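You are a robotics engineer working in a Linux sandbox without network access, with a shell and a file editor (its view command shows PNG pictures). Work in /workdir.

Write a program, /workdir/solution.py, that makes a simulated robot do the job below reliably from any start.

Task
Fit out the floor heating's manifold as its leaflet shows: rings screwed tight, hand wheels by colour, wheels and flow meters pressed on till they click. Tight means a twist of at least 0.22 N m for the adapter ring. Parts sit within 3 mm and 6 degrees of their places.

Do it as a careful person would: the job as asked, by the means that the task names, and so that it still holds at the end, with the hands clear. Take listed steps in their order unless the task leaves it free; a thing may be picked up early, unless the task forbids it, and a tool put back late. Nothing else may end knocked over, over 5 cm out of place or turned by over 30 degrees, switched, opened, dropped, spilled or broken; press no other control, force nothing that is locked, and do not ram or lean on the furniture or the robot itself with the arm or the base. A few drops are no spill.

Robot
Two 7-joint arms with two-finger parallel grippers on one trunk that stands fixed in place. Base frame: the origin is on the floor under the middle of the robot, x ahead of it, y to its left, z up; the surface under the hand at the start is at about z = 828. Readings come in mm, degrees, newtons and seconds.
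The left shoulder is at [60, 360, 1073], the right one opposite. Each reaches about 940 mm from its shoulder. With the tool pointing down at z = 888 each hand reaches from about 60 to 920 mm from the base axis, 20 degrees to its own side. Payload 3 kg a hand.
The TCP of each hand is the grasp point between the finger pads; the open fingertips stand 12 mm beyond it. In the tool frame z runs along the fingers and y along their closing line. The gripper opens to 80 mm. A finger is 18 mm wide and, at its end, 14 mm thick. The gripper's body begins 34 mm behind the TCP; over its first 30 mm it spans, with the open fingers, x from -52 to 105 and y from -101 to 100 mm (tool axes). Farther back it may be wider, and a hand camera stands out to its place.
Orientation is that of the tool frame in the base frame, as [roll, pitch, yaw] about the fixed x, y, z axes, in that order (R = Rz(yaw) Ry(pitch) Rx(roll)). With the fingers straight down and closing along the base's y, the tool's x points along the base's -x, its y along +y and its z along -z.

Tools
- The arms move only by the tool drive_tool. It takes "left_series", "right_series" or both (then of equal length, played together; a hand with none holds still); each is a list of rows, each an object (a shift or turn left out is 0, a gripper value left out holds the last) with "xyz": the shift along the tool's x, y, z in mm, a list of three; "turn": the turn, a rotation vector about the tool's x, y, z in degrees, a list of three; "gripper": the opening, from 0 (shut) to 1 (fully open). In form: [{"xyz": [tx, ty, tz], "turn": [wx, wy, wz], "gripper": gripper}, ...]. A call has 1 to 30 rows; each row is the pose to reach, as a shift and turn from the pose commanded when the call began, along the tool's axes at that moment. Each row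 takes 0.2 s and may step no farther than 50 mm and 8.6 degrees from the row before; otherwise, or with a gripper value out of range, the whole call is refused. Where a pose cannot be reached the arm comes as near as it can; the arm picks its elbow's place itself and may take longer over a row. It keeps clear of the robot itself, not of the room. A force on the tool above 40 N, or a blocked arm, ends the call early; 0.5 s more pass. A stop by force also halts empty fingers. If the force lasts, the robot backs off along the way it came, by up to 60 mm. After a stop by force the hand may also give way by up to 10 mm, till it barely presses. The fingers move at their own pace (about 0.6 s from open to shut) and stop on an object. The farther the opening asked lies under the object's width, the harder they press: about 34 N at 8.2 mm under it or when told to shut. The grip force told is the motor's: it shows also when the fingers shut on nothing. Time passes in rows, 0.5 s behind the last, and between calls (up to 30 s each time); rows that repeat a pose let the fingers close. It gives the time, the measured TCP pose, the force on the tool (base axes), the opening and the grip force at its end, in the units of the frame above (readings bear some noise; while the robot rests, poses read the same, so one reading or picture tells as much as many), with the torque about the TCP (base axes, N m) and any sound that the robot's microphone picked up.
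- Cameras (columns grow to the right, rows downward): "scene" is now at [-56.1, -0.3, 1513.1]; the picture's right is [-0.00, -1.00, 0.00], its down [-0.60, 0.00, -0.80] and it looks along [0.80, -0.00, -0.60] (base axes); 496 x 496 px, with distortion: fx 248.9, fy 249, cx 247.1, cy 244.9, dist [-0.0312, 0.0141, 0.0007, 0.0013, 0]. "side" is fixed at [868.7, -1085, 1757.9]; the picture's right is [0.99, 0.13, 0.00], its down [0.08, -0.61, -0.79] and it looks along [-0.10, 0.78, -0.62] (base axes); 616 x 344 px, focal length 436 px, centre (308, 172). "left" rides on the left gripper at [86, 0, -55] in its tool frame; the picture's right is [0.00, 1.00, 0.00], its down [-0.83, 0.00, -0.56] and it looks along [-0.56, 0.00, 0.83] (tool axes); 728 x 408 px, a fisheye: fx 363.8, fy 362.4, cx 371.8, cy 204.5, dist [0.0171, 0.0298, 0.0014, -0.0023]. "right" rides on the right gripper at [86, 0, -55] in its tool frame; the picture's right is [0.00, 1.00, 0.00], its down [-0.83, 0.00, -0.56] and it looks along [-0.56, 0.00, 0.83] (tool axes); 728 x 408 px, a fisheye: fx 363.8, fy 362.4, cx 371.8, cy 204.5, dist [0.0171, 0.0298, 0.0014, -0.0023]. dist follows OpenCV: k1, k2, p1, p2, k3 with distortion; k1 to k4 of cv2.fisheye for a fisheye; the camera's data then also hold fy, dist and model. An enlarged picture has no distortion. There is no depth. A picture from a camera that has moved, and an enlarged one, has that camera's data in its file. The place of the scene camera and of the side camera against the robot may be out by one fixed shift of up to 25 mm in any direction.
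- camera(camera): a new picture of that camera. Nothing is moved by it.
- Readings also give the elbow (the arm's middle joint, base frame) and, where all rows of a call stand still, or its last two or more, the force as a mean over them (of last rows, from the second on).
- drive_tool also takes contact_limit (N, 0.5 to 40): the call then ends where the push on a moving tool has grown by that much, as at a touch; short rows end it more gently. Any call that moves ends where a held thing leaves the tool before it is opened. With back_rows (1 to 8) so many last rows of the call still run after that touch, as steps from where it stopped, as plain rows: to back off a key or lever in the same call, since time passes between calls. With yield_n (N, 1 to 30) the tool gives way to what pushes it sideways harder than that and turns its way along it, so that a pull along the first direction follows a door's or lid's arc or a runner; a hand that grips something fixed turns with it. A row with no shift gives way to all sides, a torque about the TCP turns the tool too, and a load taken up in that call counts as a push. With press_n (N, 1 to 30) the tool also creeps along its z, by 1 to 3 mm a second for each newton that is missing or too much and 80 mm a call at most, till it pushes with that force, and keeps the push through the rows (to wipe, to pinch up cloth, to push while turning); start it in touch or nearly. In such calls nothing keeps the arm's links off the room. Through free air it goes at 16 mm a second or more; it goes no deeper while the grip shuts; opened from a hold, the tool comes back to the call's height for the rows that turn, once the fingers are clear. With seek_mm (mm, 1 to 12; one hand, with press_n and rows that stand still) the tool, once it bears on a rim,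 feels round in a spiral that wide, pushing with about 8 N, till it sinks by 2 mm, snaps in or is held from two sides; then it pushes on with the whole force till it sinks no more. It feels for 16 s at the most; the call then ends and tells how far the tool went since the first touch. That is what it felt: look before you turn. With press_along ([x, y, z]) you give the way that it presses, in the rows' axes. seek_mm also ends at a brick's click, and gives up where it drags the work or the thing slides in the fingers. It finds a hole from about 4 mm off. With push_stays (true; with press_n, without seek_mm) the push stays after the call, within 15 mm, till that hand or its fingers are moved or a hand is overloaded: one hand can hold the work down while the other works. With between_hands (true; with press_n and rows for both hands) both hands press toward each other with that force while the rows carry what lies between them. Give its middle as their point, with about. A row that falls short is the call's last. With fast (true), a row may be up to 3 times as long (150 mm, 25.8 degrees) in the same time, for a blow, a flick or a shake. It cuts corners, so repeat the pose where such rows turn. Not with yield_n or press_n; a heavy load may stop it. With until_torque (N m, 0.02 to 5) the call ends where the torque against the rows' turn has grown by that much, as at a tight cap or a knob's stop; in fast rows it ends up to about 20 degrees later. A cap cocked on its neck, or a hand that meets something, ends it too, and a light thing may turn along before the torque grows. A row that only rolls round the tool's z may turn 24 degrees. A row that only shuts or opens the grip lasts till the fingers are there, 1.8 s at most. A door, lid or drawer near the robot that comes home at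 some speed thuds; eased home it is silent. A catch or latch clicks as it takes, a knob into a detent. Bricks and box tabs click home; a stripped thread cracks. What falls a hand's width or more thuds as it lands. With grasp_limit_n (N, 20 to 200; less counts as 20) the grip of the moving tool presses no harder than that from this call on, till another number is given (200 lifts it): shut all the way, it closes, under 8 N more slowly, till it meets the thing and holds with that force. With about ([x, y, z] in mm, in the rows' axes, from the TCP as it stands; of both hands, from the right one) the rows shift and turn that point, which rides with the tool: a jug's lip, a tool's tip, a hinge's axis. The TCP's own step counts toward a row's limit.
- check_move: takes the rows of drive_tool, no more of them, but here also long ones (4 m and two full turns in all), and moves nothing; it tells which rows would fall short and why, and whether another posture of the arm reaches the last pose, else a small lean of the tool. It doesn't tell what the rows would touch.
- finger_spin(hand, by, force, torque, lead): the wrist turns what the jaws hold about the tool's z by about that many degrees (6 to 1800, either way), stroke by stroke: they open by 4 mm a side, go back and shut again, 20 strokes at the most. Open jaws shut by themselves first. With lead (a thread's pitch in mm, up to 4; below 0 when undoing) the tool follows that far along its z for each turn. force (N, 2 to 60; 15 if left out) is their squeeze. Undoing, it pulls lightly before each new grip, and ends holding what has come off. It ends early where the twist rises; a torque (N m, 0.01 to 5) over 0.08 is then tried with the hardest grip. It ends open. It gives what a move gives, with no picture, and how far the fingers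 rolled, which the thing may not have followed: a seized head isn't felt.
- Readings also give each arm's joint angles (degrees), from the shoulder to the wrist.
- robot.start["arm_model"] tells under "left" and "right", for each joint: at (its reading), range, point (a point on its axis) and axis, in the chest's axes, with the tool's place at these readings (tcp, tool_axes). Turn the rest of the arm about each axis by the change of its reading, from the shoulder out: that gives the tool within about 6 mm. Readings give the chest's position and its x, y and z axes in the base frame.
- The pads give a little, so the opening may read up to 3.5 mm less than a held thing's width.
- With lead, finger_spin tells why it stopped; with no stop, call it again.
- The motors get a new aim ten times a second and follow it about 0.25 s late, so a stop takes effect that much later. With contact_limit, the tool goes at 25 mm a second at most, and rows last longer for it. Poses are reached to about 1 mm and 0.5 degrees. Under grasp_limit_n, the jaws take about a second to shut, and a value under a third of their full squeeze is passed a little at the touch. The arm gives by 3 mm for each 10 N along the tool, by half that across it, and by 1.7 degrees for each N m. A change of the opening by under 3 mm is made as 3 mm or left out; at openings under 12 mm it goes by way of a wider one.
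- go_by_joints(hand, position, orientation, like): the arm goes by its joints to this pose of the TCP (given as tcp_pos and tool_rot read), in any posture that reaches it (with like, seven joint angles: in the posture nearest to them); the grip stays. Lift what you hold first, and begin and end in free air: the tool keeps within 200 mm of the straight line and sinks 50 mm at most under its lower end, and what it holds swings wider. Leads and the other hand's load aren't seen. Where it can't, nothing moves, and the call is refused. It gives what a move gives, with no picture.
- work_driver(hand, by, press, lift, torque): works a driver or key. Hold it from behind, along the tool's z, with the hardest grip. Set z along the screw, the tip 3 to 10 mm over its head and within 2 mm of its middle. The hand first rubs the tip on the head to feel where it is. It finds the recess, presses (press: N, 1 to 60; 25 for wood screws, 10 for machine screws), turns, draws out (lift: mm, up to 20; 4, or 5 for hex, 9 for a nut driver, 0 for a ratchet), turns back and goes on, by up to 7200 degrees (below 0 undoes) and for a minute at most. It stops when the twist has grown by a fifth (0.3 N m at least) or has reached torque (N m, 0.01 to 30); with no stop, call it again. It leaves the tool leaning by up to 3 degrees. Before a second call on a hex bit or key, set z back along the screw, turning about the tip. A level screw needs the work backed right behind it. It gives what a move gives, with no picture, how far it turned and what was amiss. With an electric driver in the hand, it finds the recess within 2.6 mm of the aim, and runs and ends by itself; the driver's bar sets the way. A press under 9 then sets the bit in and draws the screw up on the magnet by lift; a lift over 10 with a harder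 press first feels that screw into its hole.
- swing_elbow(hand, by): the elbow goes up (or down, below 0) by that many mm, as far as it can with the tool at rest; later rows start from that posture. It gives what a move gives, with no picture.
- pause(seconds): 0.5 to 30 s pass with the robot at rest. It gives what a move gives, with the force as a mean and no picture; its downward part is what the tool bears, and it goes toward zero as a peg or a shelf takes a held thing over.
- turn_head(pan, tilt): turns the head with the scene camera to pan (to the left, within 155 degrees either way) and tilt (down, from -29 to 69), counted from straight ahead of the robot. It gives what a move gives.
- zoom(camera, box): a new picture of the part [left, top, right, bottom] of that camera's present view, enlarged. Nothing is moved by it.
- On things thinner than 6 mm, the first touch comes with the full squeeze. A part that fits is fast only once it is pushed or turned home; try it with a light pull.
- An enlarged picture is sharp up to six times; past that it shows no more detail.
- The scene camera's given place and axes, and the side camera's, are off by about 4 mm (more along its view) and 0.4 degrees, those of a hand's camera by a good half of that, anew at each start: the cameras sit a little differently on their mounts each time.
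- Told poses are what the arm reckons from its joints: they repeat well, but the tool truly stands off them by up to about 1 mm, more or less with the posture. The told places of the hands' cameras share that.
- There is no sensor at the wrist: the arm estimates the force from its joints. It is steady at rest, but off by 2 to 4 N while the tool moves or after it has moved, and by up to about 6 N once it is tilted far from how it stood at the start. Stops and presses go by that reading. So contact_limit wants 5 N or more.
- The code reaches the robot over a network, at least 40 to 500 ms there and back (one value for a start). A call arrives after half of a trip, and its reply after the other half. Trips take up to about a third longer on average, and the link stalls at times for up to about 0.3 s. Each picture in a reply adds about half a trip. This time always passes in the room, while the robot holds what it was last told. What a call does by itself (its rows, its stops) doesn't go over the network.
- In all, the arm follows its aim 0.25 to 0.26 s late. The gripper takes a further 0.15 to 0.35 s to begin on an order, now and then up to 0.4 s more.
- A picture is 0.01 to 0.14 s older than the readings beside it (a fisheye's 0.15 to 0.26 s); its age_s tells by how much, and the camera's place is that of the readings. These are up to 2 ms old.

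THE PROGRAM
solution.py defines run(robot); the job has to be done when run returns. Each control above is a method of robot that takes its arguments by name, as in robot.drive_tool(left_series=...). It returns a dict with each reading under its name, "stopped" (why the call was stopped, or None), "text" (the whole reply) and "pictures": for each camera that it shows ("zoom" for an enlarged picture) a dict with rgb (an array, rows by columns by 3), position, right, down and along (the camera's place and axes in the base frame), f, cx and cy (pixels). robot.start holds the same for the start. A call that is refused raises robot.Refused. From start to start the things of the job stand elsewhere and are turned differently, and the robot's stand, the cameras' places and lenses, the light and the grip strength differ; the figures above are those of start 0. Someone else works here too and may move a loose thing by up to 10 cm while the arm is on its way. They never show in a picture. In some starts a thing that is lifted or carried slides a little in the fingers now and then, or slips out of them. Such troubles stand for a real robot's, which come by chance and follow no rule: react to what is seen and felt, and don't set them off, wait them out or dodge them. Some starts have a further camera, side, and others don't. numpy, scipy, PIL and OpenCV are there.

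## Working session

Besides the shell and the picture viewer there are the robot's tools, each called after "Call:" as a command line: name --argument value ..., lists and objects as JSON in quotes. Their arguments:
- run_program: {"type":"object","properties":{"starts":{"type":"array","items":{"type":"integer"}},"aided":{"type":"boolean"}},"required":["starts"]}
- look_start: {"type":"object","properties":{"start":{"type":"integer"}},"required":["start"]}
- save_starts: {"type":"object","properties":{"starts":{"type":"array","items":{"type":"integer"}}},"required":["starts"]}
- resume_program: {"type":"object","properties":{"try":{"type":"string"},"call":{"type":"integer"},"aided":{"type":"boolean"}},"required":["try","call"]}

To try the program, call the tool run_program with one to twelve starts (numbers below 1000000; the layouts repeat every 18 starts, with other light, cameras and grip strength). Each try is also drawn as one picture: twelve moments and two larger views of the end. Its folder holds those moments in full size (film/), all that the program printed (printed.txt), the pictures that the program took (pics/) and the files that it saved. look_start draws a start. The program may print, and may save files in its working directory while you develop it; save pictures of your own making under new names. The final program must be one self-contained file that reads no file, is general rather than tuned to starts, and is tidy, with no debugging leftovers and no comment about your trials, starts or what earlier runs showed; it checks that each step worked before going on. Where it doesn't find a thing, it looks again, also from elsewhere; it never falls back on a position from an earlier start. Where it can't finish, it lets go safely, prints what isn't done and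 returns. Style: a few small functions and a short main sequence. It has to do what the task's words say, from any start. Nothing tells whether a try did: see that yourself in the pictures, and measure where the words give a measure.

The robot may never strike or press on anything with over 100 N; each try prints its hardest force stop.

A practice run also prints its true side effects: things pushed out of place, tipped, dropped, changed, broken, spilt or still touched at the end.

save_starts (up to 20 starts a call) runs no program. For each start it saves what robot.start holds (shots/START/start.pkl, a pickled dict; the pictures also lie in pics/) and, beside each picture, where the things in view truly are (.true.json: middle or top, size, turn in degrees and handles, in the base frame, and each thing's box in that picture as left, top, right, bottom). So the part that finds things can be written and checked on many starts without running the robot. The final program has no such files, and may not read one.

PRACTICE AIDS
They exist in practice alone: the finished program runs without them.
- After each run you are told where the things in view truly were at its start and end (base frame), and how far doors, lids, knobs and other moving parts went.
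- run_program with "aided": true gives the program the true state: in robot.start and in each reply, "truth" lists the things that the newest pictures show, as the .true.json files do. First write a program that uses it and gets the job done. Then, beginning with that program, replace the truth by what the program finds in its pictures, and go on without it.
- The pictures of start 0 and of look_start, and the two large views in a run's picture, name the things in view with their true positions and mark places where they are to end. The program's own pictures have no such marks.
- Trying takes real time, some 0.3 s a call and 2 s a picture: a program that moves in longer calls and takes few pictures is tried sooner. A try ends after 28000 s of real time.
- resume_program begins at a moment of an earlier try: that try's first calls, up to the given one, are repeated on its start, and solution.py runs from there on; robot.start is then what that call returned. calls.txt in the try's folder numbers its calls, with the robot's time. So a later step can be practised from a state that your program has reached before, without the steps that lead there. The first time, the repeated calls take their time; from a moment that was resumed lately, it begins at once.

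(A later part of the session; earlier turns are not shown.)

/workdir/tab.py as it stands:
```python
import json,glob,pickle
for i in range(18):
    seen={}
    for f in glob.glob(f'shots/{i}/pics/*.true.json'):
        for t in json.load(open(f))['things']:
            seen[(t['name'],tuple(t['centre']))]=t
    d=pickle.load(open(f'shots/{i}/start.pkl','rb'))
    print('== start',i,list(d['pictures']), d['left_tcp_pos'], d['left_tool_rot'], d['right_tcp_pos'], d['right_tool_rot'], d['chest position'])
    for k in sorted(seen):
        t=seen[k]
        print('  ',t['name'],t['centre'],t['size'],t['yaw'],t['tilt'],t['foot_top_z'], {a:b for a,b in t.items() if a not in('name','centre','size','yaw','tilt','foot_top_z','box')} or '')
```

View /workdir/pics/z.png

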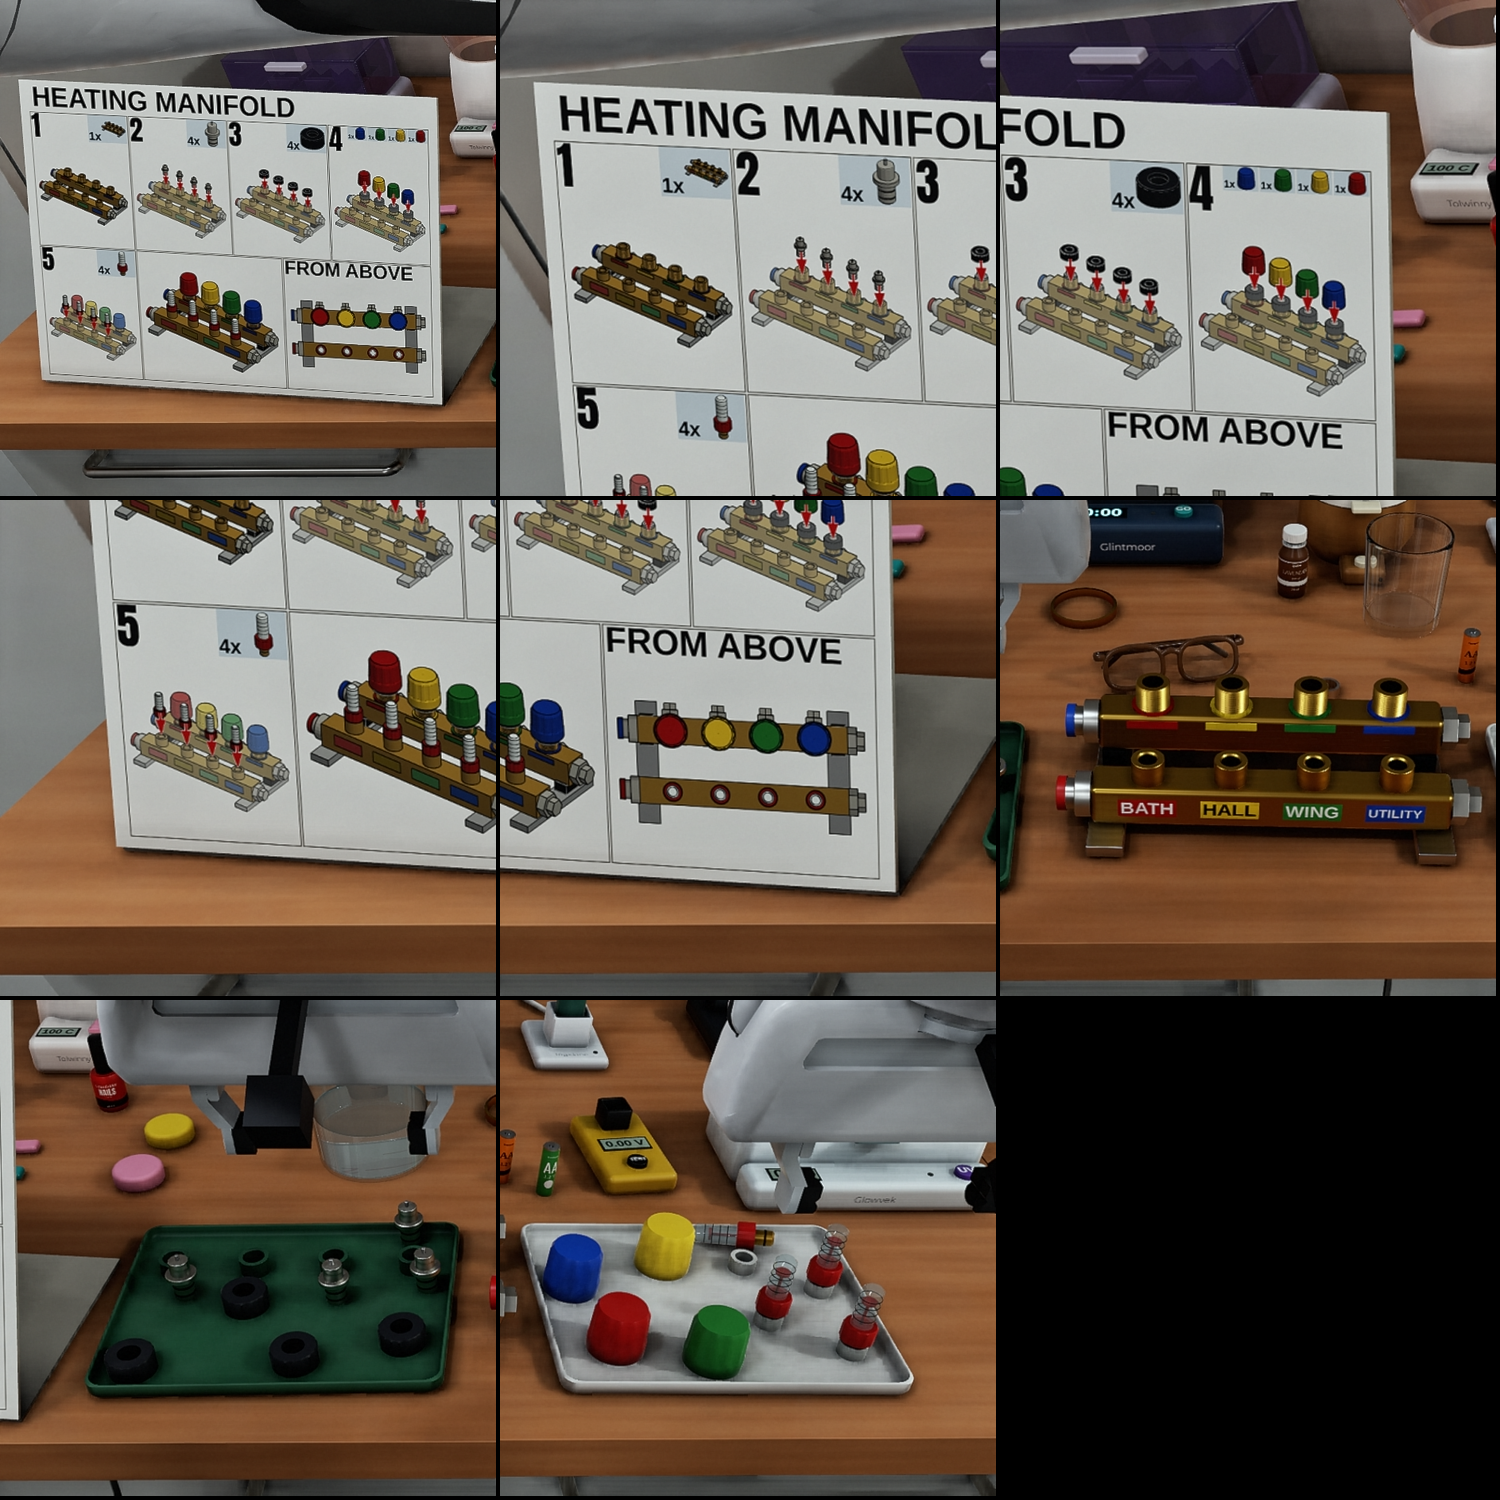

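View /workdir/runs/002_start2/film.png

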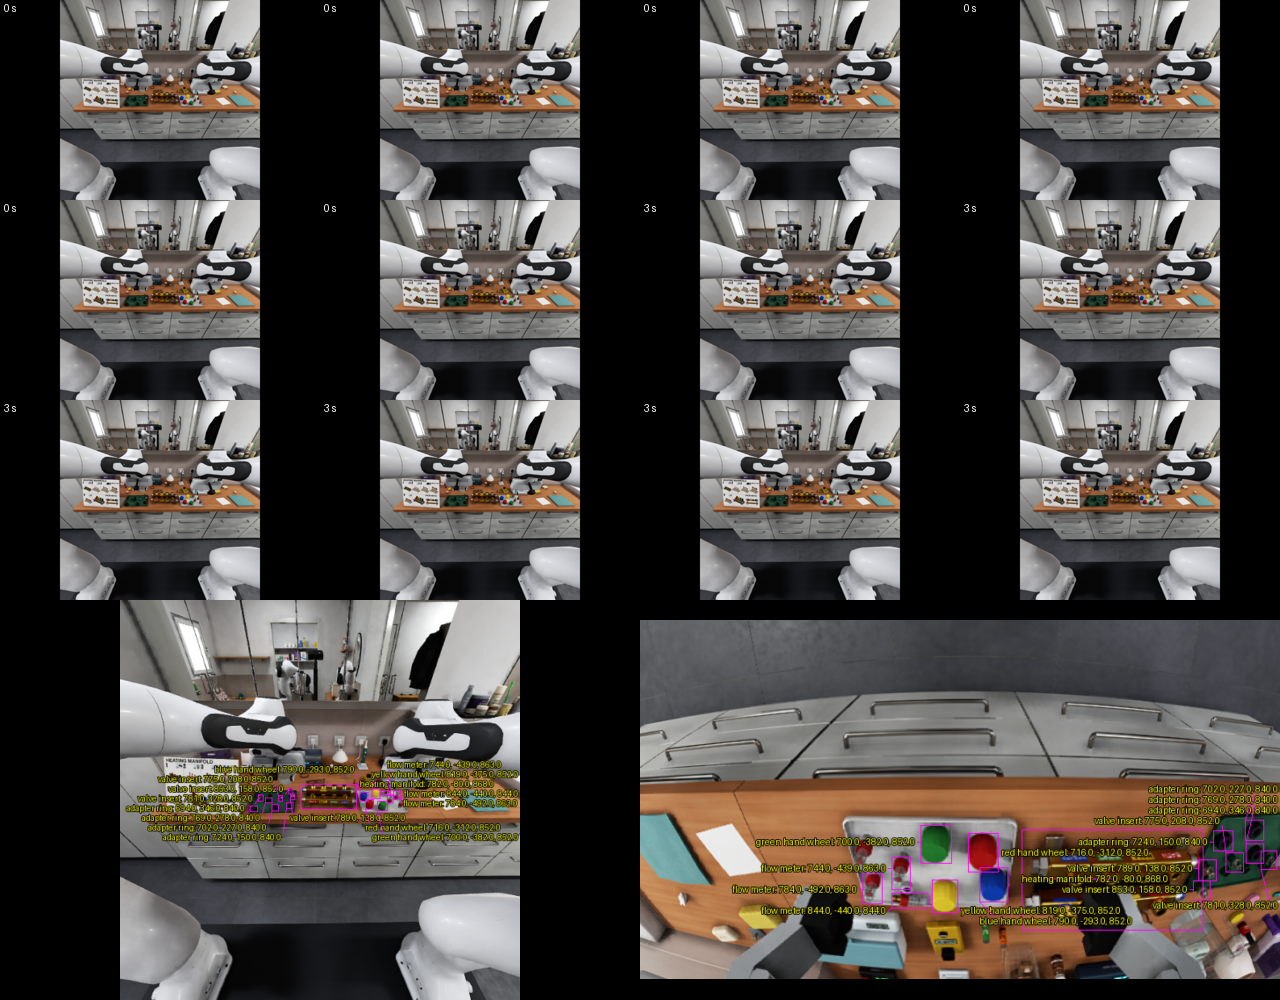

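```bash
cd /workdir; python3 tab.py | grep -v "^==" | awk '{n=$1" "$2} {print}' | grep -E "insert|ring|wheel" | grep -v " 0 \[832" ; python3 tab.py | grep -E "==|manifold|meter"; 
cat > dev.py <<'E'
import numpy as np, time
from scipy.spatial.transform import Rotation as Rot

def rot_of(rpy): return Rot.from_euler('xyz', rpy, degrees=True).as_matrix()
def down(yaw=0., tilt=0., roll=0.):
    return Rot.from_euler('z', yaw, degrees=True).as_matrix() @ np.diag([-1.,1,-1]) @ Rot.from_euler('yx', [tilt, roll], degrees=True).as_matrix()
class H:
    def __init__(s, robot):
        s.robot=robot; s.last=dict(robot.start)
    def note(s,r):
        s.last.update({k:v for k,v in r.items()}); return r
    def pose(s,h): return np.array(s.last[h+'_tcp_pos'],float), rot_of(s.last[h+'_tool_rot'])
    def move(s,h,p,R=None,grip=None,step=40,**kw):
        p0,R0=s.pose(h)
        if R is None: R=R0
        d=R0.T@(np.array(p,float)-p0); w=Rot.from_matrix(R0.T@R).as_rotvec(degrees=True)
        n=int(max(1,np.ceil(np.linalg.norm(d)/step),np.ceil(np.linalg.norm(w)/8)))
        rows=[dict(xyz=list(d*k/n),turn=list(w*k/n)) for k in range(1,n+1)]
        if grip is not None:
            for r in rows: r['gripper']=grip
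        return s.note(s.robot.drive_tool(**{h+'_series':rows},**kw))
E
cat > solution.py <<'E'
import sys; sys.path.insert(0,'/workdir')
from dev import *
def run(robot):
    h=H(robot)
    t=time.time()
    r=h.move('left',[711,-13,1050],down(0)); print(r['text'], list(r['pictures']), time.time()-t)
    t=time.time()
    r=robot.camera(camera='left'); print(r['text'], time.time()-t)
    t=time.time()
    r=robot.zoom(camera='left',box=[182,50,546,254]); print(r['text'], time.time()-t, r['pictures']['zoom']['rgb'].shape)
    r=h.move('left',[680,17,950],down(0)); print(r['text'])
    r=robot.camera(camera='left')
    r=robot.zoom(camera='left',box=[182,50,546,254]);
    r=h.move('left',[650,300,950],down(0)); print(r['text'])
    r=robot.camera(camera='left')
    r=robot.zoom(camera='left',box=[182,50,546,254]);
    r=h.move('right',[660,-380,950],down(0)); print(r['text'])
    r=robot.camera(camera='right')
    r=robot.zoom(camera='right',box=[182,50,546,254]);
    print(r.get('truth'))
E
```

```text
== start 0 ['scene', 'right', 'left', 'side'] [647.0, 142.7, 1195.4] [-180.0, 0.0, 179.9] [559.4, -338.9, 1164.9] [-180.0, 0.0, 180.0] [0.2, 0.1, 1072.9]
   flow meter [659.0, -389.0, 844.0] [25.0, 25.0, 63.0] 113.0 98 [827.0, 861.0] 
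   flow meter [707.0, -403.0, 863.0] [25.0, 25.0, 63.0] -98.0 0 [832.0, 895.0] 
   flow meter [727.0, -457.0, 844.0] [25.0, 25.0, 63.0] -114.0 96 [828.0, 860.0] 
   heating manifold [711.0, -13.0, 868.0] [316.0, 156.0, 80.0] -91.0 0 [828.0, 908.0] 
== start 1 ['scene', 'right', 'left', 'side'] [659.4, 214.8, 1137.5] [180.0, 0.0, 180.0] [578.3, -321.3, 1199.4] [-180.0, 0.0, -180.0] [0.1, 0.1, 1073.0]
   flow meter [688.0, -342.0, 863.0] [25.0, 25.0, 63.0] -85.0 0 [832.0, 895.0] 
   flow meter [697.0, -393.0, 844.0] [25.0, 25.0, 63.0] -175.0 98 [825.0, 862.0] 
   flow meter [741.0, -319.0, 844.0] [25.0, 25.0, 63.0] 70.0 98 [825.0, 862.0] 
   heating manifold [701.0, 22.0, 868.0] [316.0, 156.0, 80.0] -92.0 0 [828.0, 908.0] 
== start 2 ['scene', 'right', 'left', 'side'] [538.1, 135.4, 1137.7] [180.0, 0.0, -180.0] [474.1, -337.4, 1145.2] [179.9, -0.1, 179.9] [0.1, 0.0, 1073.0]
   flow meter [744.0, -439.0, 863.0] [25.0, 25.0, 63.0] -91.0 0 [832.0, 895.0] 
   flow meter [784.0, -492.0, 863.0] [25.0, 25.0, 63.0] -91.0 0 [832.0, 895.0] 
   flow meter [844.0, -440.0, 844.0] [25.0, 25.0, 63.0] 127.0 98 [825.0, 862.0] 
   heating manifold [782.0, -80.0, 868.0] [316.0, 156.0, 80.0] -92.0 0 [828.0, 908.0] 
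== start 3 ['scene', 'right', 'left', 'side'] [416.2, 582.1, 1119.7] [-180.0, 0.0, 180.0] [491.9, -273.6, 1146.2] [-180.0, 0.0, 180.0] [-0.0, 0.1, 1073.0]
   flow meter [607.0, -396.0, 844.0] [25.0, 25.0, 63.0] -150.0 98 [827.0, 861.0] 
   flow meter [661.0, -462.0, 863.0] [25.0, 25.0, 63.0] -41.0 0 [832.0, 895.0] 
   flow meter [747.0, -403.0, 844.0] [25.0, 25.0, 63.0] 77.0 98 [827.0, 861.0] 
   heating manifold [710.0, -15.0, 868.0] [316.0, 156.0, 80.0] -92.0 0 [828.0, 908.0] 
== start 4 ['scene', 'right', 'left', 'side'] [556.3, 192.7, 1100.4] [-180.0, 0.0, 179.9] [502.5, -265.4, 1166.6] [-180.0, 0.0, -180.0] [-0.0, 0.0, 1073.0]
   flow meter [586.0, -278.0, 844.0] [25.0, 25.0, 63.0] 116.0 98 [825.0, 862.0] 
   flow meter [716.0, -349.0, 844.0] [25.0, 25.0, 63.0] 65.0 98 [825.0, 862.0] 
   flow meter [747.0, -302.0, 844.0] [25.0, 25.0, 63.0] -11.0 98 [822.0, 865.0] 
   heating manifold [698.0, 78.0, 868.0] [316.0, 156.0, 80.0] -90.0 0 [828.0, 908.0] 
== start 5 ['scene', 'right', 'left', 'side'] [569.0, 227.1, 1197.2] [-180.0, 0.0, -179.9] [491.6, -191.6, 1121.2] [180.0, 0.0, -180.0] [0.0, 0.1, 1072.9]
   flow meter [648.0, -291.0, 863.0] [25.0, 25.0, 63.0] -93.0 0 [832.0, 895.0] 
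   flow meter [651.0, -336.0, 844.0] [25.0, 25.0, 63.0] -145.0 98 [827.0, 861.0] 
   flow meter [718.0, -295.0, 863.0] [25.0, 25.0, 63.0] -93.0 0 [832.0, 895.0] 
   heating manifold [689.0, 88.0, 868.0] [316.0, 156.0, 80.0] -88.0 0 [828.0, 908.0] 
== start 6 ['scene', 'right', 'left', 'side'] [542.3, 260.4, 1123.8] [-180.0, 0.0, -180.0] [591.4, -252.0, 1194.0] [180.0, 0.0, 180.0] [-0.0, 0.1, 1072.9]
   flow meter [687.0, -290.0, 844.0] [25.0, 25.0, 63.0] 62.0 98 [827.0, 861.0] 
   flow meter [776.0, -285.0, 863.0] [25.0, 25.0, 63.0] -86.0 0 [832.0, 895.0] 
   flow meter [784.0, -331.0, 844.0] [25.0, 25.0, 63.0] -74.0 98 [825.0, 862.0] 
   heating manifold [700.0, 90.0, 868.0] [316.0, 156.0, 80.0] -87.0 0 [828.0, 908.0] 
== start 7 ['scene', 'right', 'left', 'side'] [585.0, 140.1, 1179.0] [-180.0, -0.1, 179.9] [465.4, -316.1, 1106.0] [179.9, -0.1, 179.9] [-0.0, -0.1, 1072.9]
   flow meter [581.0, -384.0, 863.0] [25.0, 25.0, 63.0] -89.0 0 [832.0, 895.0] 
   flow meter [597.0, -455.0, 863.0] [25.0, 25.0, 63.0] -95.0 0 [832.0, 895.0] 
   flow meter [651.0, -382.0, 863.0] [25.0, 25.0, 63.0] -89.0 0 [832.0, 895.0] 
   heating manifold [616.0, -21.0, 868.0] [316.0, 156.0, 80.0] -80.0 0 [828.0, 908.0] 
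== start 8 ['scene', 'right', 'left', 'side'] [482.6, 185.4, 1179.8] [180.0, 0.0, -180.0] [468.2, -212.5, 1113.5] [-180.0, 0.1, -179.9] [0.1, -0.1, 1073.1]
   flow meter [685.0, -251.0, 844.0] [25.0, 25.0, 63.0] 44.0 98 [825.0, 862.0] 
   flow meter [813.0, -294.0, 863.0] [25.0, 25.0, 63.0] -92.0 0 [832.0, 895.0] 
   flow meter [830.0, -350.0, 844.0] [25.0, 25.0, 63.0] -161.0 98 [822.0, 865.0] 
   heating manifold [805.0, 80.0, 868.0] [316.0, 156.0, 80.0] -91.0 0 [828.0, 908.0] 
== start 9 ['scene', 'right', 'left', 'side'] [431.8, 555.5, 1093.4] [-180.0, 0.0, 180.0] [408.7, -369.1, 1168.7] [180.0, 0.0, 179.9] [-0.1, -0.1, 1073.0]
   flow meter [670.0, -453.0, 844.0] [25.0, 25.0, 63.0] -85.0 98 [827.0, 861.0] 
   flow meter [723.0, -468.0, 844.0] [25.0, 25.0, 63.0] -172.0 98 [827.0, 861.0] 
   flow meter [796.0, -432.0, 844.0] [25.0, 25.0, 63.0] -85.0 98 [827.0, 861.0] 
   heating manifold [732.0, -74.0, 868.0] [316.0, 156.0, 80.0] -88.0 0 [828.0, 908.0] 
== start 10 ['scene', 'right', 'left', 'side'] [608.4, 134.0, 1108.0] [180.0, 0.0, 180.0] [469.7, -338.3, 1173.4] [-180.0, 0.0, -180.0] [-0.1, -0.1, 1073.1]
   flow meter [698.0, -432.0, 863.0] [25.0, 25.0, 63.0] -94.0 0 [832.0, 895.0] 
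   flow meter [734.0, -488.0, 863.0] [25.0, 25.0, 63.0] -94.0 0 [832.0, 895.0] 
   flow meter [793.0, -464.0, 844.0] [25.0, 25.0, 63.0] -129.0 98 [825.0, 862.0] 
   heating manifold [716.0, -69.0, 868.0] [316.0, 156.0, 80.0] -92.0 0 [828.0, 908.0] 
== start 11 ['scene', 'right', 'left', 'side'] [433.7, 551.4, 1130.0] [-180.0, 0.0, -180.0] [394.8, -376.3, 1093.6] [-179.9, 0.1, -180.0] [-0.1, -0.1, 1073.0]
   flow meter [627.0, -434.0, 844.0] [25.0, 25.0, 63.0] 152.0 98 [825.0, 862.0] 
   flow meter [670.0, -508.0, 863.0] [25.0, 25.0, 63.0] 61.0 0 [832.0, 895.0] 
   flow meter [719.0, -453.0, 863.0] [25.0, 25.0, 63.0] -91.0 0 [832.0, 895.0] 
   heating manifold [664.0, -57.0, 868.0] [316.0, 156.0, 80.0] -91.0 0 [828.0, 908.0] 
== start 12 ['scene', 'right', 'left', 'side'] [577.0, 192.2, 1099.5] [180.0, 0.0, -180.0] [523.8, -293.1, 1118.8] [-180.0, 0.0, 180.0] [0.1, -0.0, 1073.2]
   flow meter [740.0, -390.0, 863.0] [25.0, 25.0, 63.0] -88.0 0 [832.0, 895.0] 
   flow meter [763.0, -450.0, 863.0] [25.0, 25.0, 63.0] 84.0 0 [832.0, 895.0] 
   flow meter [845.0, -412.0, 844.0] [25.0, 25.0, 63.0] 92.0 98 [827.0, 861.0] 
   heating manifold [789.0, -10.0, 868.0] [316.0, 156.0, 80.0] -92.0 0 [828.0, 908.0] 
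== start 13 ['scene', 'right', 'left', 'side'] [554.7, 207.6, 1129.2] [180.0, 0.0, 179.8] [536.1, -203.7, 1200.5] [-180.0, 0.0, 179.9] [0.0, -0.0, 1073.0]
   flow meter [651.0, -243.0, 863.0] [25.0, 25.0, 63.0] -88.0 0 [832.0, 895.0] 
   flow meter [693.0, -295.0, 863.0] [25.0, 25.0, 63.0] -88.0 0 [832.0, 895.0] 
   flow meter [702.0, -230.0, 844.0] [25.0, 25.0, 63.0] 107.0 98 [825.0, 862.0] 
   heating manifold [651.0, 122.0, 868.0] [316.0, 156.0, 80.0] -92.0 0 [828.0, 908.0] 
== start 14 ['scene', 'right', 'left', 'side'] [612.0, 106.1, 1184.5] [180.0, 0.1, 180.0] [292.5, -709.7, 1105.1] [-180.0, 0.0, -180.0] [-0.0, -0.1, 1073.1]
   flow meter [714.0, -454.0, 844.0] [25.0, 25.0, 63.0] 109.0 98 [822.0, 866.0] 
   flow meter [825.0, -412.0, 844.0] [25.0, 25.0, 63.0] 139.0 98 [825.0, 862.0] 
   flow meter [827.0, -499.0, 844.0] [25.0, 25.0, 63.0] 143.0 98 [825.0, 862.0] 
   heating manifold [808.0, -67.0, 868.0] [316.0, 156.0, 80.0] -91.0 0 [828.0, 908.0] 
== start 15 ['scene', 'right', 'left', 'side'] [566.3, 109.7, 1103.6] [-180.0, 0.0, -179.9] [441.2, -287.8, 1126.9] [180.0, 0.0, -180.0] [0.2, -0.2, 1072.9]
   flow meter [635.0, -434.0, 844.0] [25.0, 25.0, 63.0] 113.0 90 [832.0, 857.0] 
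   flow meter [762.0, -440.0, 863.0] [25.0, 25.0, 63.0] -84.0 0 [832.0, 895.0] 
   flow meter [775.0, -506.0, 844.0] [25.0, 25.0, 63.0] -174.0 98 [827.0, 861.0] 
   heating manifold [694.0, -83.0, 868.0] [316.0, 156.0, 80.0] -87.0 0 [828.0, 908.0] 
== start 16 ['scene', 'right', 'left', 'side'] [500.5, 180.2, 1119.1] [180.0, 0.0, 179.9] [562.9, -248.7, 1130.0] [180.0, 0.0, 180.0] [-0.2, 0.1, 1073.0]
   flow meter [723.0, -296.0, 863.0] [25.0, 25.0, 63.0] -92.0 0 [832.0, 895.0] 
   flow meter [772.0, -368.0, 863.0] [25.0, 25.0, 63.0] 24.0 0 [832.0, 895.0] 
   flow meter [816.0, -324.0, 844.0] [25.0, 25.0, 63.0] -161.0 98 [822.0, 865.0] 
   heating manifold [790.0, 77.0, 868.0] [316.0, 156.0, 80.0] -98.0 0 [828.0, 908.0] 
== start 17 ['scene', 'right', 'left', 'side'] [554.2, 181.2, 1105.0] [-180.0, 0.0, -180.0] [626.3, -256.0, 1153.4] [-180.0, 0.0, 180.0] [-0.2, -0.1, 1072.8]
   flow meter [654.0, -292.0, 863.0] [25.0, 25.0, 63.0] -85.0 0 [832.0, 895.0] 
   flow meter [699.0, -341.0, 863.0] [25.0, 25.0, 63.0] -85.0 0 [832.0, 895.0] 
   flow meter [741.0, -297.0, 844.0] [25.0, 25.0, 63.0] 81.0 98 [827.0, 861.0] 
   heating manifold [695.0, 80.0, 868.0] [316.0, 156.0, 80.0] -80.0 0 [828.0, 908.0] 
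```

Call:
run_program --starts '[0]' --aided true

```text
start 0: the program ran to its end; ended at 10 s after 12 calls; force stops 0; side effects: none; picture: runs/003_start0/film.png
truly, at the start (base frame, mm): heating manifold middle [711.0, -13.0, 868.0], turned -91.0 degrees; valve insert middle [662.0, 281.0, 852.0], turned 93.0 degrees; valve insert middle [724.0, 333.0, 852.0], turned -8.0 degrees; valve insert middle [746.0, 276.0, 852.0], turned 138.0 degrees; valve insert middle [656.0, 356.0, 852.0], turned 167.0 degrees; adapter ring middle [606.0, 396.0, 840.0], turned -87.0 degrees; red hand wheel middle [626.0, -242.0, 852.0], turned 3.0 degrees; flow meter middle [707.0, -403.0, 863.0], turned -98.0 degrees; adapter ring middle [610.0, 332.0, 840.0], turned -87.0 degrees; yellow hand wheel middle [720.0, -340.0, 852.0], turned -98.0 degrees; flow meter middle [727.0, -457.0, 844.0], turned -114.0 degrees; adapter ring middle [613.0, 268.0, 840.0], turned -87.0 degrees; green hand wheel middle [604.0, -333.0, 852.0], turned -81.0 degrees; flow meter middle [659.0, -389.0, 844.0], turned 113.0 degrees; adapter ring middle [641.0, 211.0, 840.0], turned -2.0 degrees; blue hand wheel middle [731.0, -267.0, 852.0], turned -98.0 degrees
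truly, at the end (base frame, mm): heating manifold middle [711.0, -13.0, 868.0], turned -91.0 degrees; valve insert middle [662.0, 281.0, 852.0], turned 93.0 degrees; valve insert middle [724.0, 333.0, 852.0], turned -8.0 degrees; valve insert middle [746.0, 276.0, 852.0], turned 138.0 degrees; valve insert middle [656.0, 356.0, 852.0], turned 167.0 degrees; adapter ring middle [606.0, 396.0, 840.0], turned -87.0 degrees; red hand wheel middle [626.0, -242.0, 852.0], turned 3.0 degrees; flow meter middle [707.0, -403.0, 863.0], turned -98.0 degrees; adapter ring middle [610.0, 332.0, 840.0], turned -87.0 degrees; yellow hand wheel middle [720.0, -340.0, 852.0], turned -98.0 degrees; flow meter middle [727.0, -457.0, 844.0], turned -114.0 degrees; adapter ring middle [613.0, 268.0, 840.0], turned -87.0 degrees; green hand wheel middle [604.0, -333.0, 852.0], turned -81.0 degrees; flow meter middle [659.0, -389.0, 844.0], turned 113.0 degrees; adapter ring middle [641.0, 211.0, 840.0], turned -2.0 degrees; blue hand wheel middle [731.0, -267.0, 852.0], turned -98.0 degrees

right joints allow a turn about the tool's z of: [130.0, -240.0]
chest position: [0.0, 0.2, 1072.9]
chest axes: [[1.0, 0.0, 0.0002], [0.0, 1.0, -0.0001], [-0.0002, 0.0001, 1.0]]
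head pan, tilt: [-0.1, 37.0]
[{'name': 'heating manifold', 'centre': [711.0, -13.0, 868.0], 'size': [316.0, 156.0, 80.0], 'yaw': -91.0, 'tilt': 0, 'foot_top_z': [828.0, 908.0]}, {'name': 'valve insert', 'centre': [662.0, 281.0, 852.0], 'size': [24.0, 24.0, 41.0], 'yaw': 93.0, 'tilt': 0, 'foot_top_z': [832.0, 873.0]}, {'name': 'valve insert', 'centre': [724.0, 333.0, 852.0], 'size': [24.0, 24.0, 41.0], 'yaw': -8.0, 'tilt': 0, 'foot_top_z': [832.0, 873.0]}, {'name': 'valve insert', 'centre': [746.0, 276.0, 852.0], 'size': [24.0, 24.0, 41.0], 'yaw': 138.0, 'tilt': 0, 'foot_top_z': [832.0, 873.0]}, {'name': 'valve insert', 'centre': [656.0, 356.0, 852.0], 'size': [24.0, 24.0, 41.0], 'yaw': 167.0, 'tilt': 0, 'foot_top_z': [832.0, 873.0]}, {'name': 'adapter ring', 'centre': [606.0, 396.0, 840.0], 'size': [35.0, 35.0, 16.0], 'yaw': -87.0, 'tilt': 0, 'foot_top_z': [832.0, 848.0]}, {'name': 'red hand wheel', 'centre': [626.0, -242.0, 852.0], 'size': [43.0, 43.0, 40.0], 'yaw': 3.0, 'tilt': 0, 'foot_top_z': [832.0, 872.0]}, {'name': 'flow meter', 'centre': [707.0, -403.0, 863.0], 'size': [25.0, 25.0, 63.0], 'yaw': -98.0, 'tilt': 0, 'foot_top_z': [832.0, 895.0]}, {'name': 'adapter ring', 'centre': [610.0, 332.0, 840.0], 'size': [35.0, 35.0, 16.0], 'yaw': -87.0, 'tilt': 0, 'foot_top_z': [832.0, 848.0]}, {'name': 'yellow hand wheel', 'centre': [720.0, -340.0, 852.0], 'size': [43.0, 43.0, 40.0], 'yaw': -98.0, 'tilt': 0, 'foot_top_z': [832.0, 872.0]}, {'name': 'flow meter', 'centre': [727.0, -457.0, 844.0], 'size': [25.0, 25.0, 63.0], 'yaw': -114.0, 'tilt': 96, 'foot_top_z': [828.0, 860.0]}, {'name': 'adapter ring', 'centre': [613.0, 268.0, 840.0], 'size': [35.0, 35.0, 16.0], 'yaw': -87.0, 'tilt': 0, 'foot_top_z': [832.0, 848.0]}, {'name': 'green hand wheel', 'centre': [604.0, -333.0, 852.0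], 'size': [43.0, 43.0, 40.0], 'yaw': -81.0, 'tilt': 0, 'foot_top_z': [832.0, 872.0]}, {'name': 'flow meter', 'centre': [659.0, -389.0, 844.0], 'size': [25.0, 25.0, 63.0], 'yaw': 113.0, 'tilt': 98, 'foot_top_z': [827.0, 861.0]}, {'name': 'adapter ring', 'centre': [641.0, 211.0, 840.0], 'size': [35.0, 35.0, 16.0], 'yaw': -2.0, 'tilt': 0, 'foot_top_z': [832.0, 848.0]}, {'name': 'blue hand wheel', 'centre': [731.0, -267.0, 852.0], 'size': [43.0, 43.0, 40.0], 'yaw': -98.0, 'tilt': 0, 'foot_top_z': [832.0, 872.0]}]
```

```bash
cd /workdir; head -c 2500 runs/003_start0/printed.txt; ls runs/003_start0/pics; python3 -c "
from PIL import Image
import glob
fs=sorted(f for f in glob.glob('runs/003_start0/pics/*.png') if '000_' not in f)
W=Image.new('RGB',(1460,410*4))
for j,f in enumerate(fs[:8]):
    im=Image.open(f); print(f,im.size)
    W.paste(im,((j%2)*730,(j//2)*410))
W.save('pics/z.png')
"
```

```text
clock: 1.8
left_tcp_pos: [710.6, -12.7, 1049.9]
left_tool_rot: [179.9, -0.1, -180.0]
left_force: [-0.1, 0.8, -0.8]
left_moment: [0.13, 0.0, -0.09]
left_width: 80.0
left_grip_force: 0.1
left_joint angles: [26.0, 41.2, 6.2, 61.1, -4.2, 78.0, 31.6]
left_elbow: [298.0, 234.2, 1256.9]
right_tcp_pos: [559.2, -338.7, 1165.1]
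right_tool_rot: [-180.0, 0.0, 180.0]
right_force: [-0.1, -0.5, -0.2]
right_moment: [0.01, -0.02, 0.02]
right_width: 80.0
right_grip_force: 0.0
right_joint angles: [3.4, -11.1, -0.9, 117.2, -0.2, 74.0, 2.6]
right_elbow: [80.0, -360.1, 1399.0]
left joints allow a turn about the tool's z of: [250.0, -90.0]
chest position: [0.0, 0.3, 1072.9]
chest axes: [[1.0, 0.0, 0.0001], [0.0, 1.0, -0.0002], [-0.0001, 0.0002, 1.0]]
head pan, tilt: [-0.1, 37.0] [] 1.1700048446655273
taken 0.8294527530670166
1.73 times; it has an f, cx and cy of its own 0.8326213359832764 (728, 728, 3)
clock: 3.6
left_tcp_pos: [680.6, 16.6, 951.1]
left_tool_rot: [-180.0, 0.1, -180.0]
left_force: [3.2, 1.1, 1.5]
left_moment: [-0.21, 0.53, -0.24]
left_width: 80.0
left_grip_force: 0.0
left_joint angles: [24.1, 35.2, 6.1, 85.8, -4.1, 59.1, 31.1]
left_elbow: [284.0, 249.9, 1283.9]
right_tcp_pos: [559.2, -338.8, 1165.0]
right_tool_rot: [-180.0, 0.0, 180.0]
right_force: [-0.2, -0.2, -0.2]
right_moment: [0.01, -0.06, -0.03]
right_width: 80.0
right_grip_force: 0.0
right_joint angles: [3.4, -11.1, -0.9, 117.1, -0.2, 74.0, 2.6]
right_elbow: [80.0, -360.1, 1399.0]
left joints allow a turn about the tool's z of: [260.0, -100.0]
chest position: [0.0, 0.1, 1072.9]
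chest axes: [[1.0, 0.0, 0.0002], [0.0, 1.0, 0.0], [-0.0002, 0.0, 1.0]]
head pan, tilt: [-0.1, 37.0]
clock: 6.5
left_tcp_pos: [649.5, 300.3, 948.8]
left_tool_rot: [-179.9, 0.0, 179.9]
left_force: [1.9, -1.8, -1.3]
left_moment: [0.39, 0.29, -0.34]
left_width: 80.0
left_grip_force: 0.0
left_joint angles: [5.3, 15.8, 0.5, 116.7, 0.0, 47.5, 5.6]
left_elbow: [224.9, 344.1, 1354.2]
right_tcp_pos: [559.3, -339.1, 1164.9]
right_tool_rot: [-180.0, 0.0, 180.0]
right_force: [-0.9, -0.7, 0.3]
right_moment: [0.04, -0.15, -0.05]
right_width: 80.0
right_grip_force: 0.0
right_joint angles: [3.4, -11.1, -0.9, 117.2, -0.2, 74.0, 2.6]
right_elbow: [80.0, -360.1, 1399.0]
left joints allow a turn about the tool's z of: [220.0, -120.0]
chest position: [0.1, -0.0, 1072.9]
chest axes: [[1.0, 0.0001, 0.0001], [-0.0001, 1.0, 0.0001], [-0.0001, -0.0001, 1.0]]
head pan, tilt: [-0.2, 37.0]
clock: 9.1
left_tcp_pos: [649.5, 300.5, 948.8]
left_tool_rot: [-180.0, 0.0000_left.json
000_left.png
000_right.json
000_right.png
000_scene.json
000_scene.png
000_side.json
000_side.png
002_left.json
002_left.png
003_zoom.json
003_zoom.png
005_left.json
005_left.png
006_zoom.json
006_zoom.png
009_left.json
009_left.png
010_zoom.json
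010_zoom.png
012_right.json
012_right.png
013_zoom.json
013_zoom.png
runs/003_start0/pics/002_left.png (728, 408)
runs/003_start0/pics/003_zoom.png (728, 728)
runs/003_start0/pics/005_left.png (728, 408)
runs/003_start0/pics/006_zoom.png (728, 728)
runs/003_start0/pics/009_left.png (728, 408)
runs/003_start0/pics/010_zoom.png (728, 728)
runs/003_start0/pics/012_right.png (728, 408)
runs/003_start0/pics/013_zoom.png (728, 728)
```

View /workdir/pics/z.png

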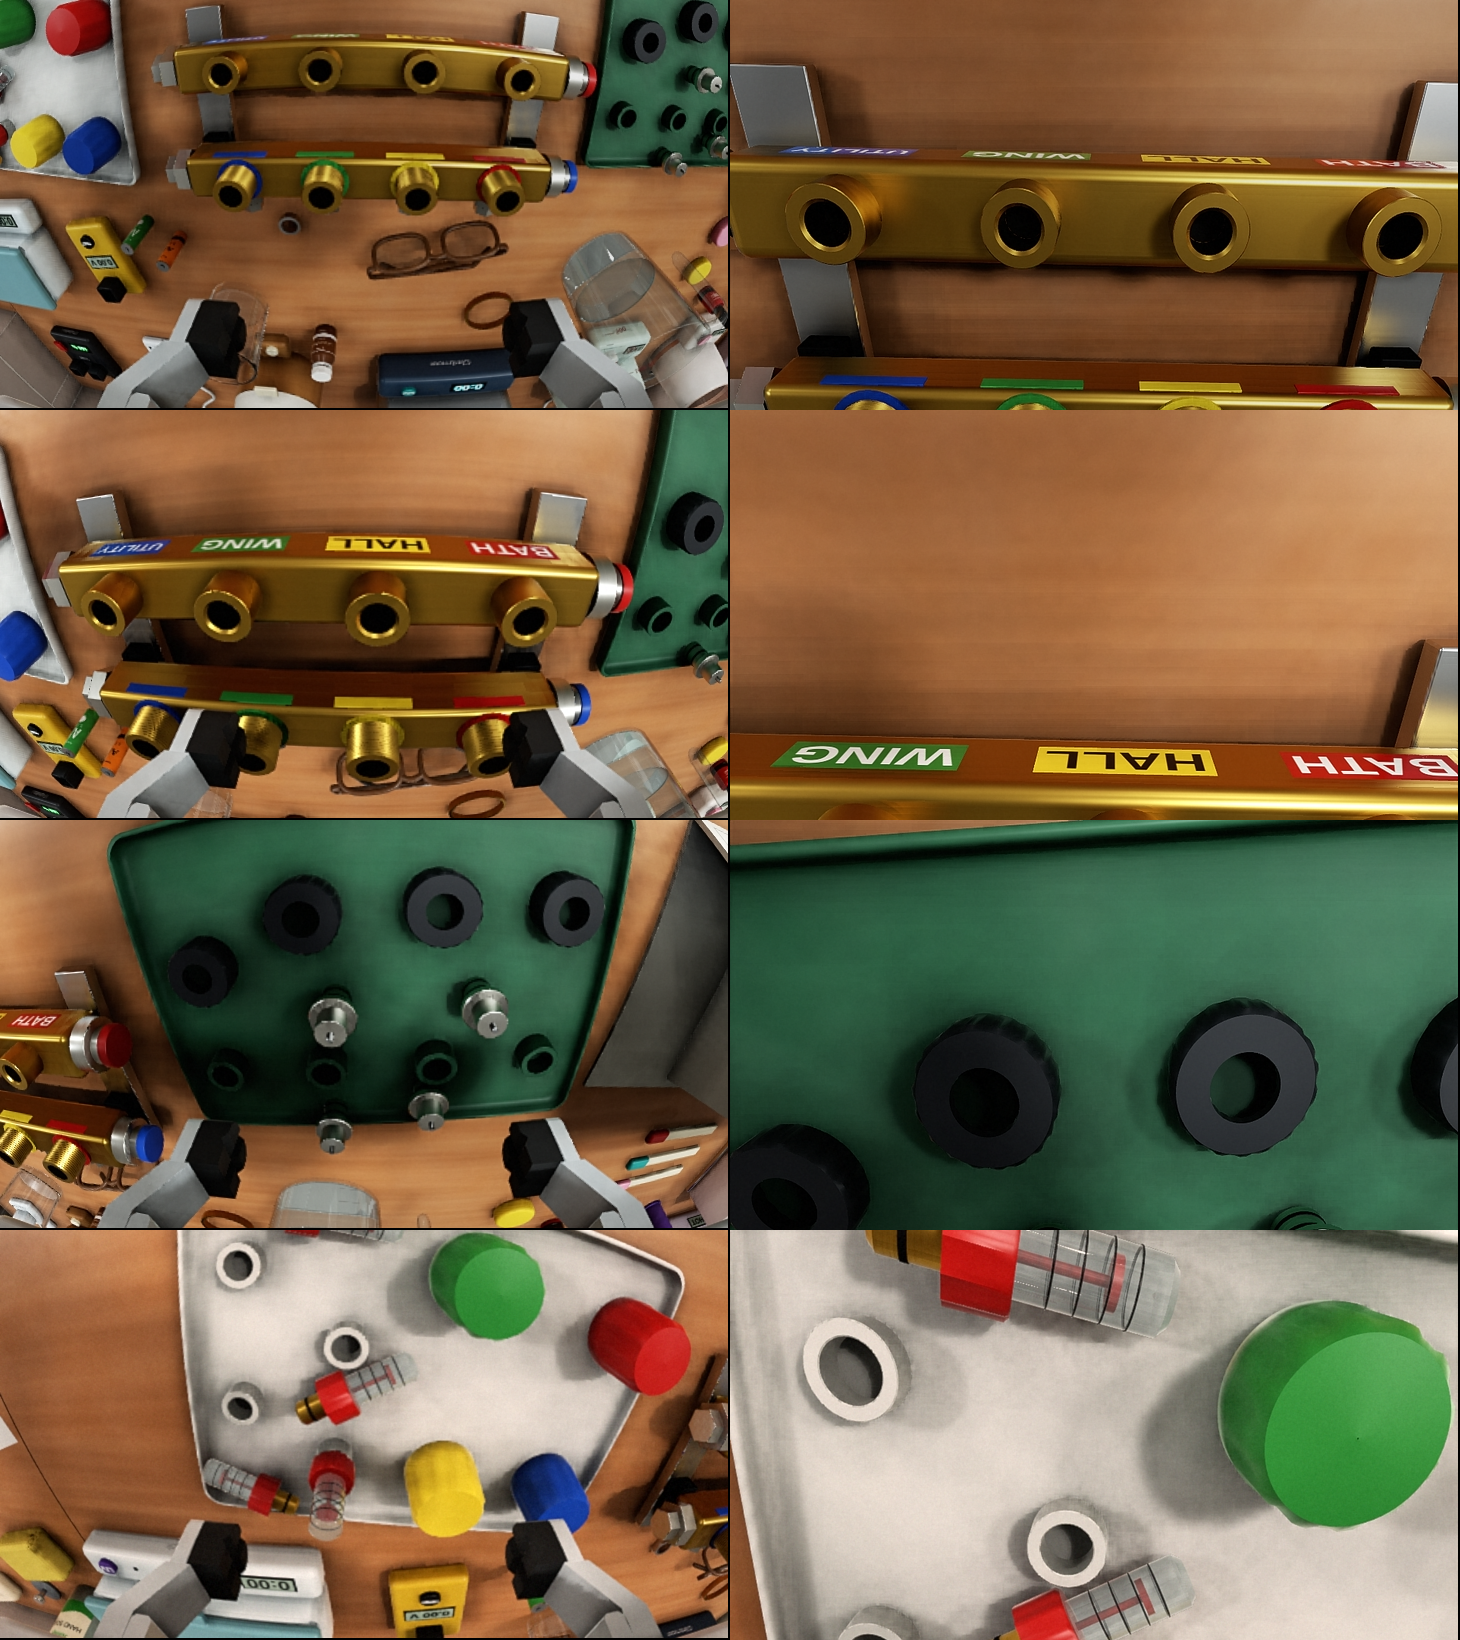

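```bash
cd /workdir; cat >> dev.py <<'E'

def project(c, P):
    P=np.asarray(P,float); d=P-np.asarray(c['position'])
    x,y,z=d@np.asarray(c['right']),d@np.asarray(c['down']),d@np.asarray(c['along'])
    k=c.get('dist'); fy=c.get('fy',c['f'])
    if c.get('model')=='fisheye':
        r=np.hypot(x,y)+1e-12; t=np.arctan2(r,z)
        s=t*(1+k[0]*t**2+k[1]*t**4+k[2]*t**6+k[3]*t**8)/r
        u,v=x*s,y*s
    else:
        u,v=x/z,y/z
        if k is not None:
            r2=u*u+v*v; g=1+k[0]*r2+k[1]*r2**2+k[4]*r2**3
            u,v=u*g+2*k[2]*u*v+k[3]*(r2+2*u*u), v*g+k[2]*(r2+2*v*v)+2*k[3]*u*v
    return np.stack([c['f']*u+c['cx'],fy*v+c['cy']],-1)
CAM=np.array([86.,0,-55]); AX=np.array([-0.5622,0,0.8269])
def view(h,hand,target,R,dist,half):
    p=np.array(target,float)-R@(CAM+dist*AX)
    h.move(hand,p,R)
    h.move(hand,p,R)
    c=h.robot.camera(camera=hand)['pictures'][hand]
    u,v=project(c,target); s=half/dist*c['f']
    return h.robot.zoom(camera=hand,box=[u-s,v-s,u+s,v+s])['pictures']['zoom']
def load(path):
    import json
    from PIL import Image
    c=json.load(open(path[:-4]+'.json')); c['rgb']=np.array(Image.open(path).convert('RGB'))
    for k in('position','right','down','along'): c[k]=np.array(c[k])
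    return c
E
cat > mont.py <<'E'
import sys,glob
from PIL import Image, ImageDraw
def mont(fs,out,cols=3,w=500):
    ims=[Image.open(f).convert('RGB') for f in fs]
    ims=[im.resize((w,int(im.height*w/im.width)),Image.LANCZOS) for im in ims]
    rows=[ims[i:i+cols] for i in range(0,len(ims),cols)]
    W=Image.new('RGB',(cols*w,sum(max(i.height for i in r) for r in rows)));y=0;k=0
    for r in rows:
        for j,im in enumerate(r):
            ImageDraw.Draw(im).text((3,3),fs[k].split('/')[-1][:-4],fill=(255,255,0));k+=1
            W.paste(im,(j*w,y))
        y+=max(i.height for i in r)
    W.save(out)
if __name__=='__main__':
    mont(sys.argv[3:],'pics/z.png',int(sys.argv[1]),int(sys.argv[2]))
E
cat > solution.py <<'E'
import sys; sys.path.insert(0,'/workdir')
from dev import *
def run(robot):
    h=H(robot)
    R=down(0,-40)
    print(R)
    h.move('left',[560,281,1000],R)
    view(h,'left',[662,281,852],R,220,30)
    view(h,'left',[610,332,840],R,240,30)
    h.move('left',[500,-13,1000],R)
    view(h,'left',[680,-13,880],R,260,70)
    view(h,'left',[750,17,895],R,330,35)
    h.move('left',[560,200,1100],down(0))
    h.move('right',[500,-333,1000],R)
    view(h,'right',[604,-333,852],R,220,30)
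    view(h,'right',[707,-403,863],R,260,40)
    h.move('right',[560,-333,1000],down(0))
    view(h,'right',[659,-389,844],down(0,34),180,40)
    h.move('right',[560,-333,1100],down(0))
    h.move('left',[450,0,1000],down(0))
    c=robot.camera(camera='scene')['pictures']['scene']
    u,v=project(c,[450,0,1030]); robot.zoom(camera='scene',box=[u-45,v-45,u+45,v+45])
    h.move('left',[450,0,1000],down(0,-50))
    u,v=project(c,[420,0,1030]); robot.zoom(camera='scene',box=[u-45,v-45,u+45,v+45])
    h.move('left',[450,0,1000],down(0,50))
    u,v=project(c,[470,0,1030]); robot.zoom(camera='scene',box=[u-45,v-45,u+45,v+45])
    h.move('left',[450,0,1000],down(-90,0,0))
    u,v=project(c,[450,0,1030]); robot.zoom(camera='scene',box=[u-55,v-55,u+55,v+55])
E
```

```text
(no output)
```

Call:
run_program --starts '[0]' --aided true

```text
start 0: the program ran to its end; ended at 46 s after 43 calls; force stops 0; side effects: none; picture: runs/004_start0/film.png
truly, at the start (base frame, mm): heating manifold middle [711.0, -13.0, 868.0], turned -91.0 degrees; valve insert middle [662.0, 281.0, 852.0], turned 93.0 degrees; valve insert middle [724.0, 333.0, 852.0], turned -8.0 degrees; valve insert middle [746.0, 276.0, 852.0], turned 138.0 degrees; valve insert middle [656.0, 356.0, 852.0], turned 167.0 degrees; adapter ring middle [606.0, 396.0, 840.0], turned -87.0 degrees; red hand wheel middle [626.0, -242.0, 852.0], turned 3.0 degrees; flow meter middle [707.0, -403.0, 863.0], turned -98.0 degrees; adapter ring middle [610.0, 332.0, 840.0], turned -87.0 degrees; yellow hand wheel middle [720.0, -340.0, 852.0], turned -98.0 degrees; flow meter middle [727.0, -457.0, 844.0], turned -114.0 degrees; adapter ring middle [613.0, 268.0, 840.0], turned -87.0 degrees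; green hand wheel middle [604.0, -333.0, 852.0], turned -81.0 degrees; flow meter middle [659.0, -389.0, 844.0], turned 113.0 degrees; adapter ring middle [641.0, 211.0, 840.0], turned -2.0 degrees; blue hand wheel middle [731.0, -267.0, 852.0], turned -98.0 degrees
truly, at the end (base frame, mm): heating manifold middle [711.0, -13.0, 868.0], turned -91.0 degrees; valve insert middle [662.0, 281.0, 852.0], turned 93.0 degrees; valve insert middle [724.0, 333.0, 852.0], turned -8.0 degrees; valve insert middle [746.0, 276.0, 852.0], turned 138.0 degrees; valve insert middle [656.0, 356.0, 852.0], turned 167.0 degrees; adapter ring middle [606.0, 396.0, 840.0], turned -87.0 degrees; red hand wheel middle [626.0, -242.0, 852.0], turned 3.0 degrees; flow meter middle [707.0, -403.0, 863.0], turned -98.0 degrees; adapter ring middle [610.0, 332.0, 840.0], turned -87.0 degrees; yellow hand wheel middle [720.0, -340.0, 852.0], turned -98.0 degrees; flow meter middle [727.0, -457.0, 844.0], turned -114.0 degrees; adapter ring middle [613.0, 268.0, 840.0], turned -87.0 degrees; green hand wheel middle [604.0, -333.0, 852.0], turned -81.0 degrees; flow meter middle [659.0, -389.0, 844.0], turned 113.0 degrees; adapter ring middle [641.0, 211.0, 840.0], turned -2.0 degrees; blue hand wheel middle [731.0, -267.0, 852.0], turned -98.0 degrees
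[[-0.76604444  0.          0.64278761]
 [ 0.          1.          0.        ]
 [-0.64278761  0.         -0.76604444]]
```

```bash
cd /workdir; python3 mont.py 4 400 runs/004_start0/pics/*zoom.png
```

```text
(no output)
```

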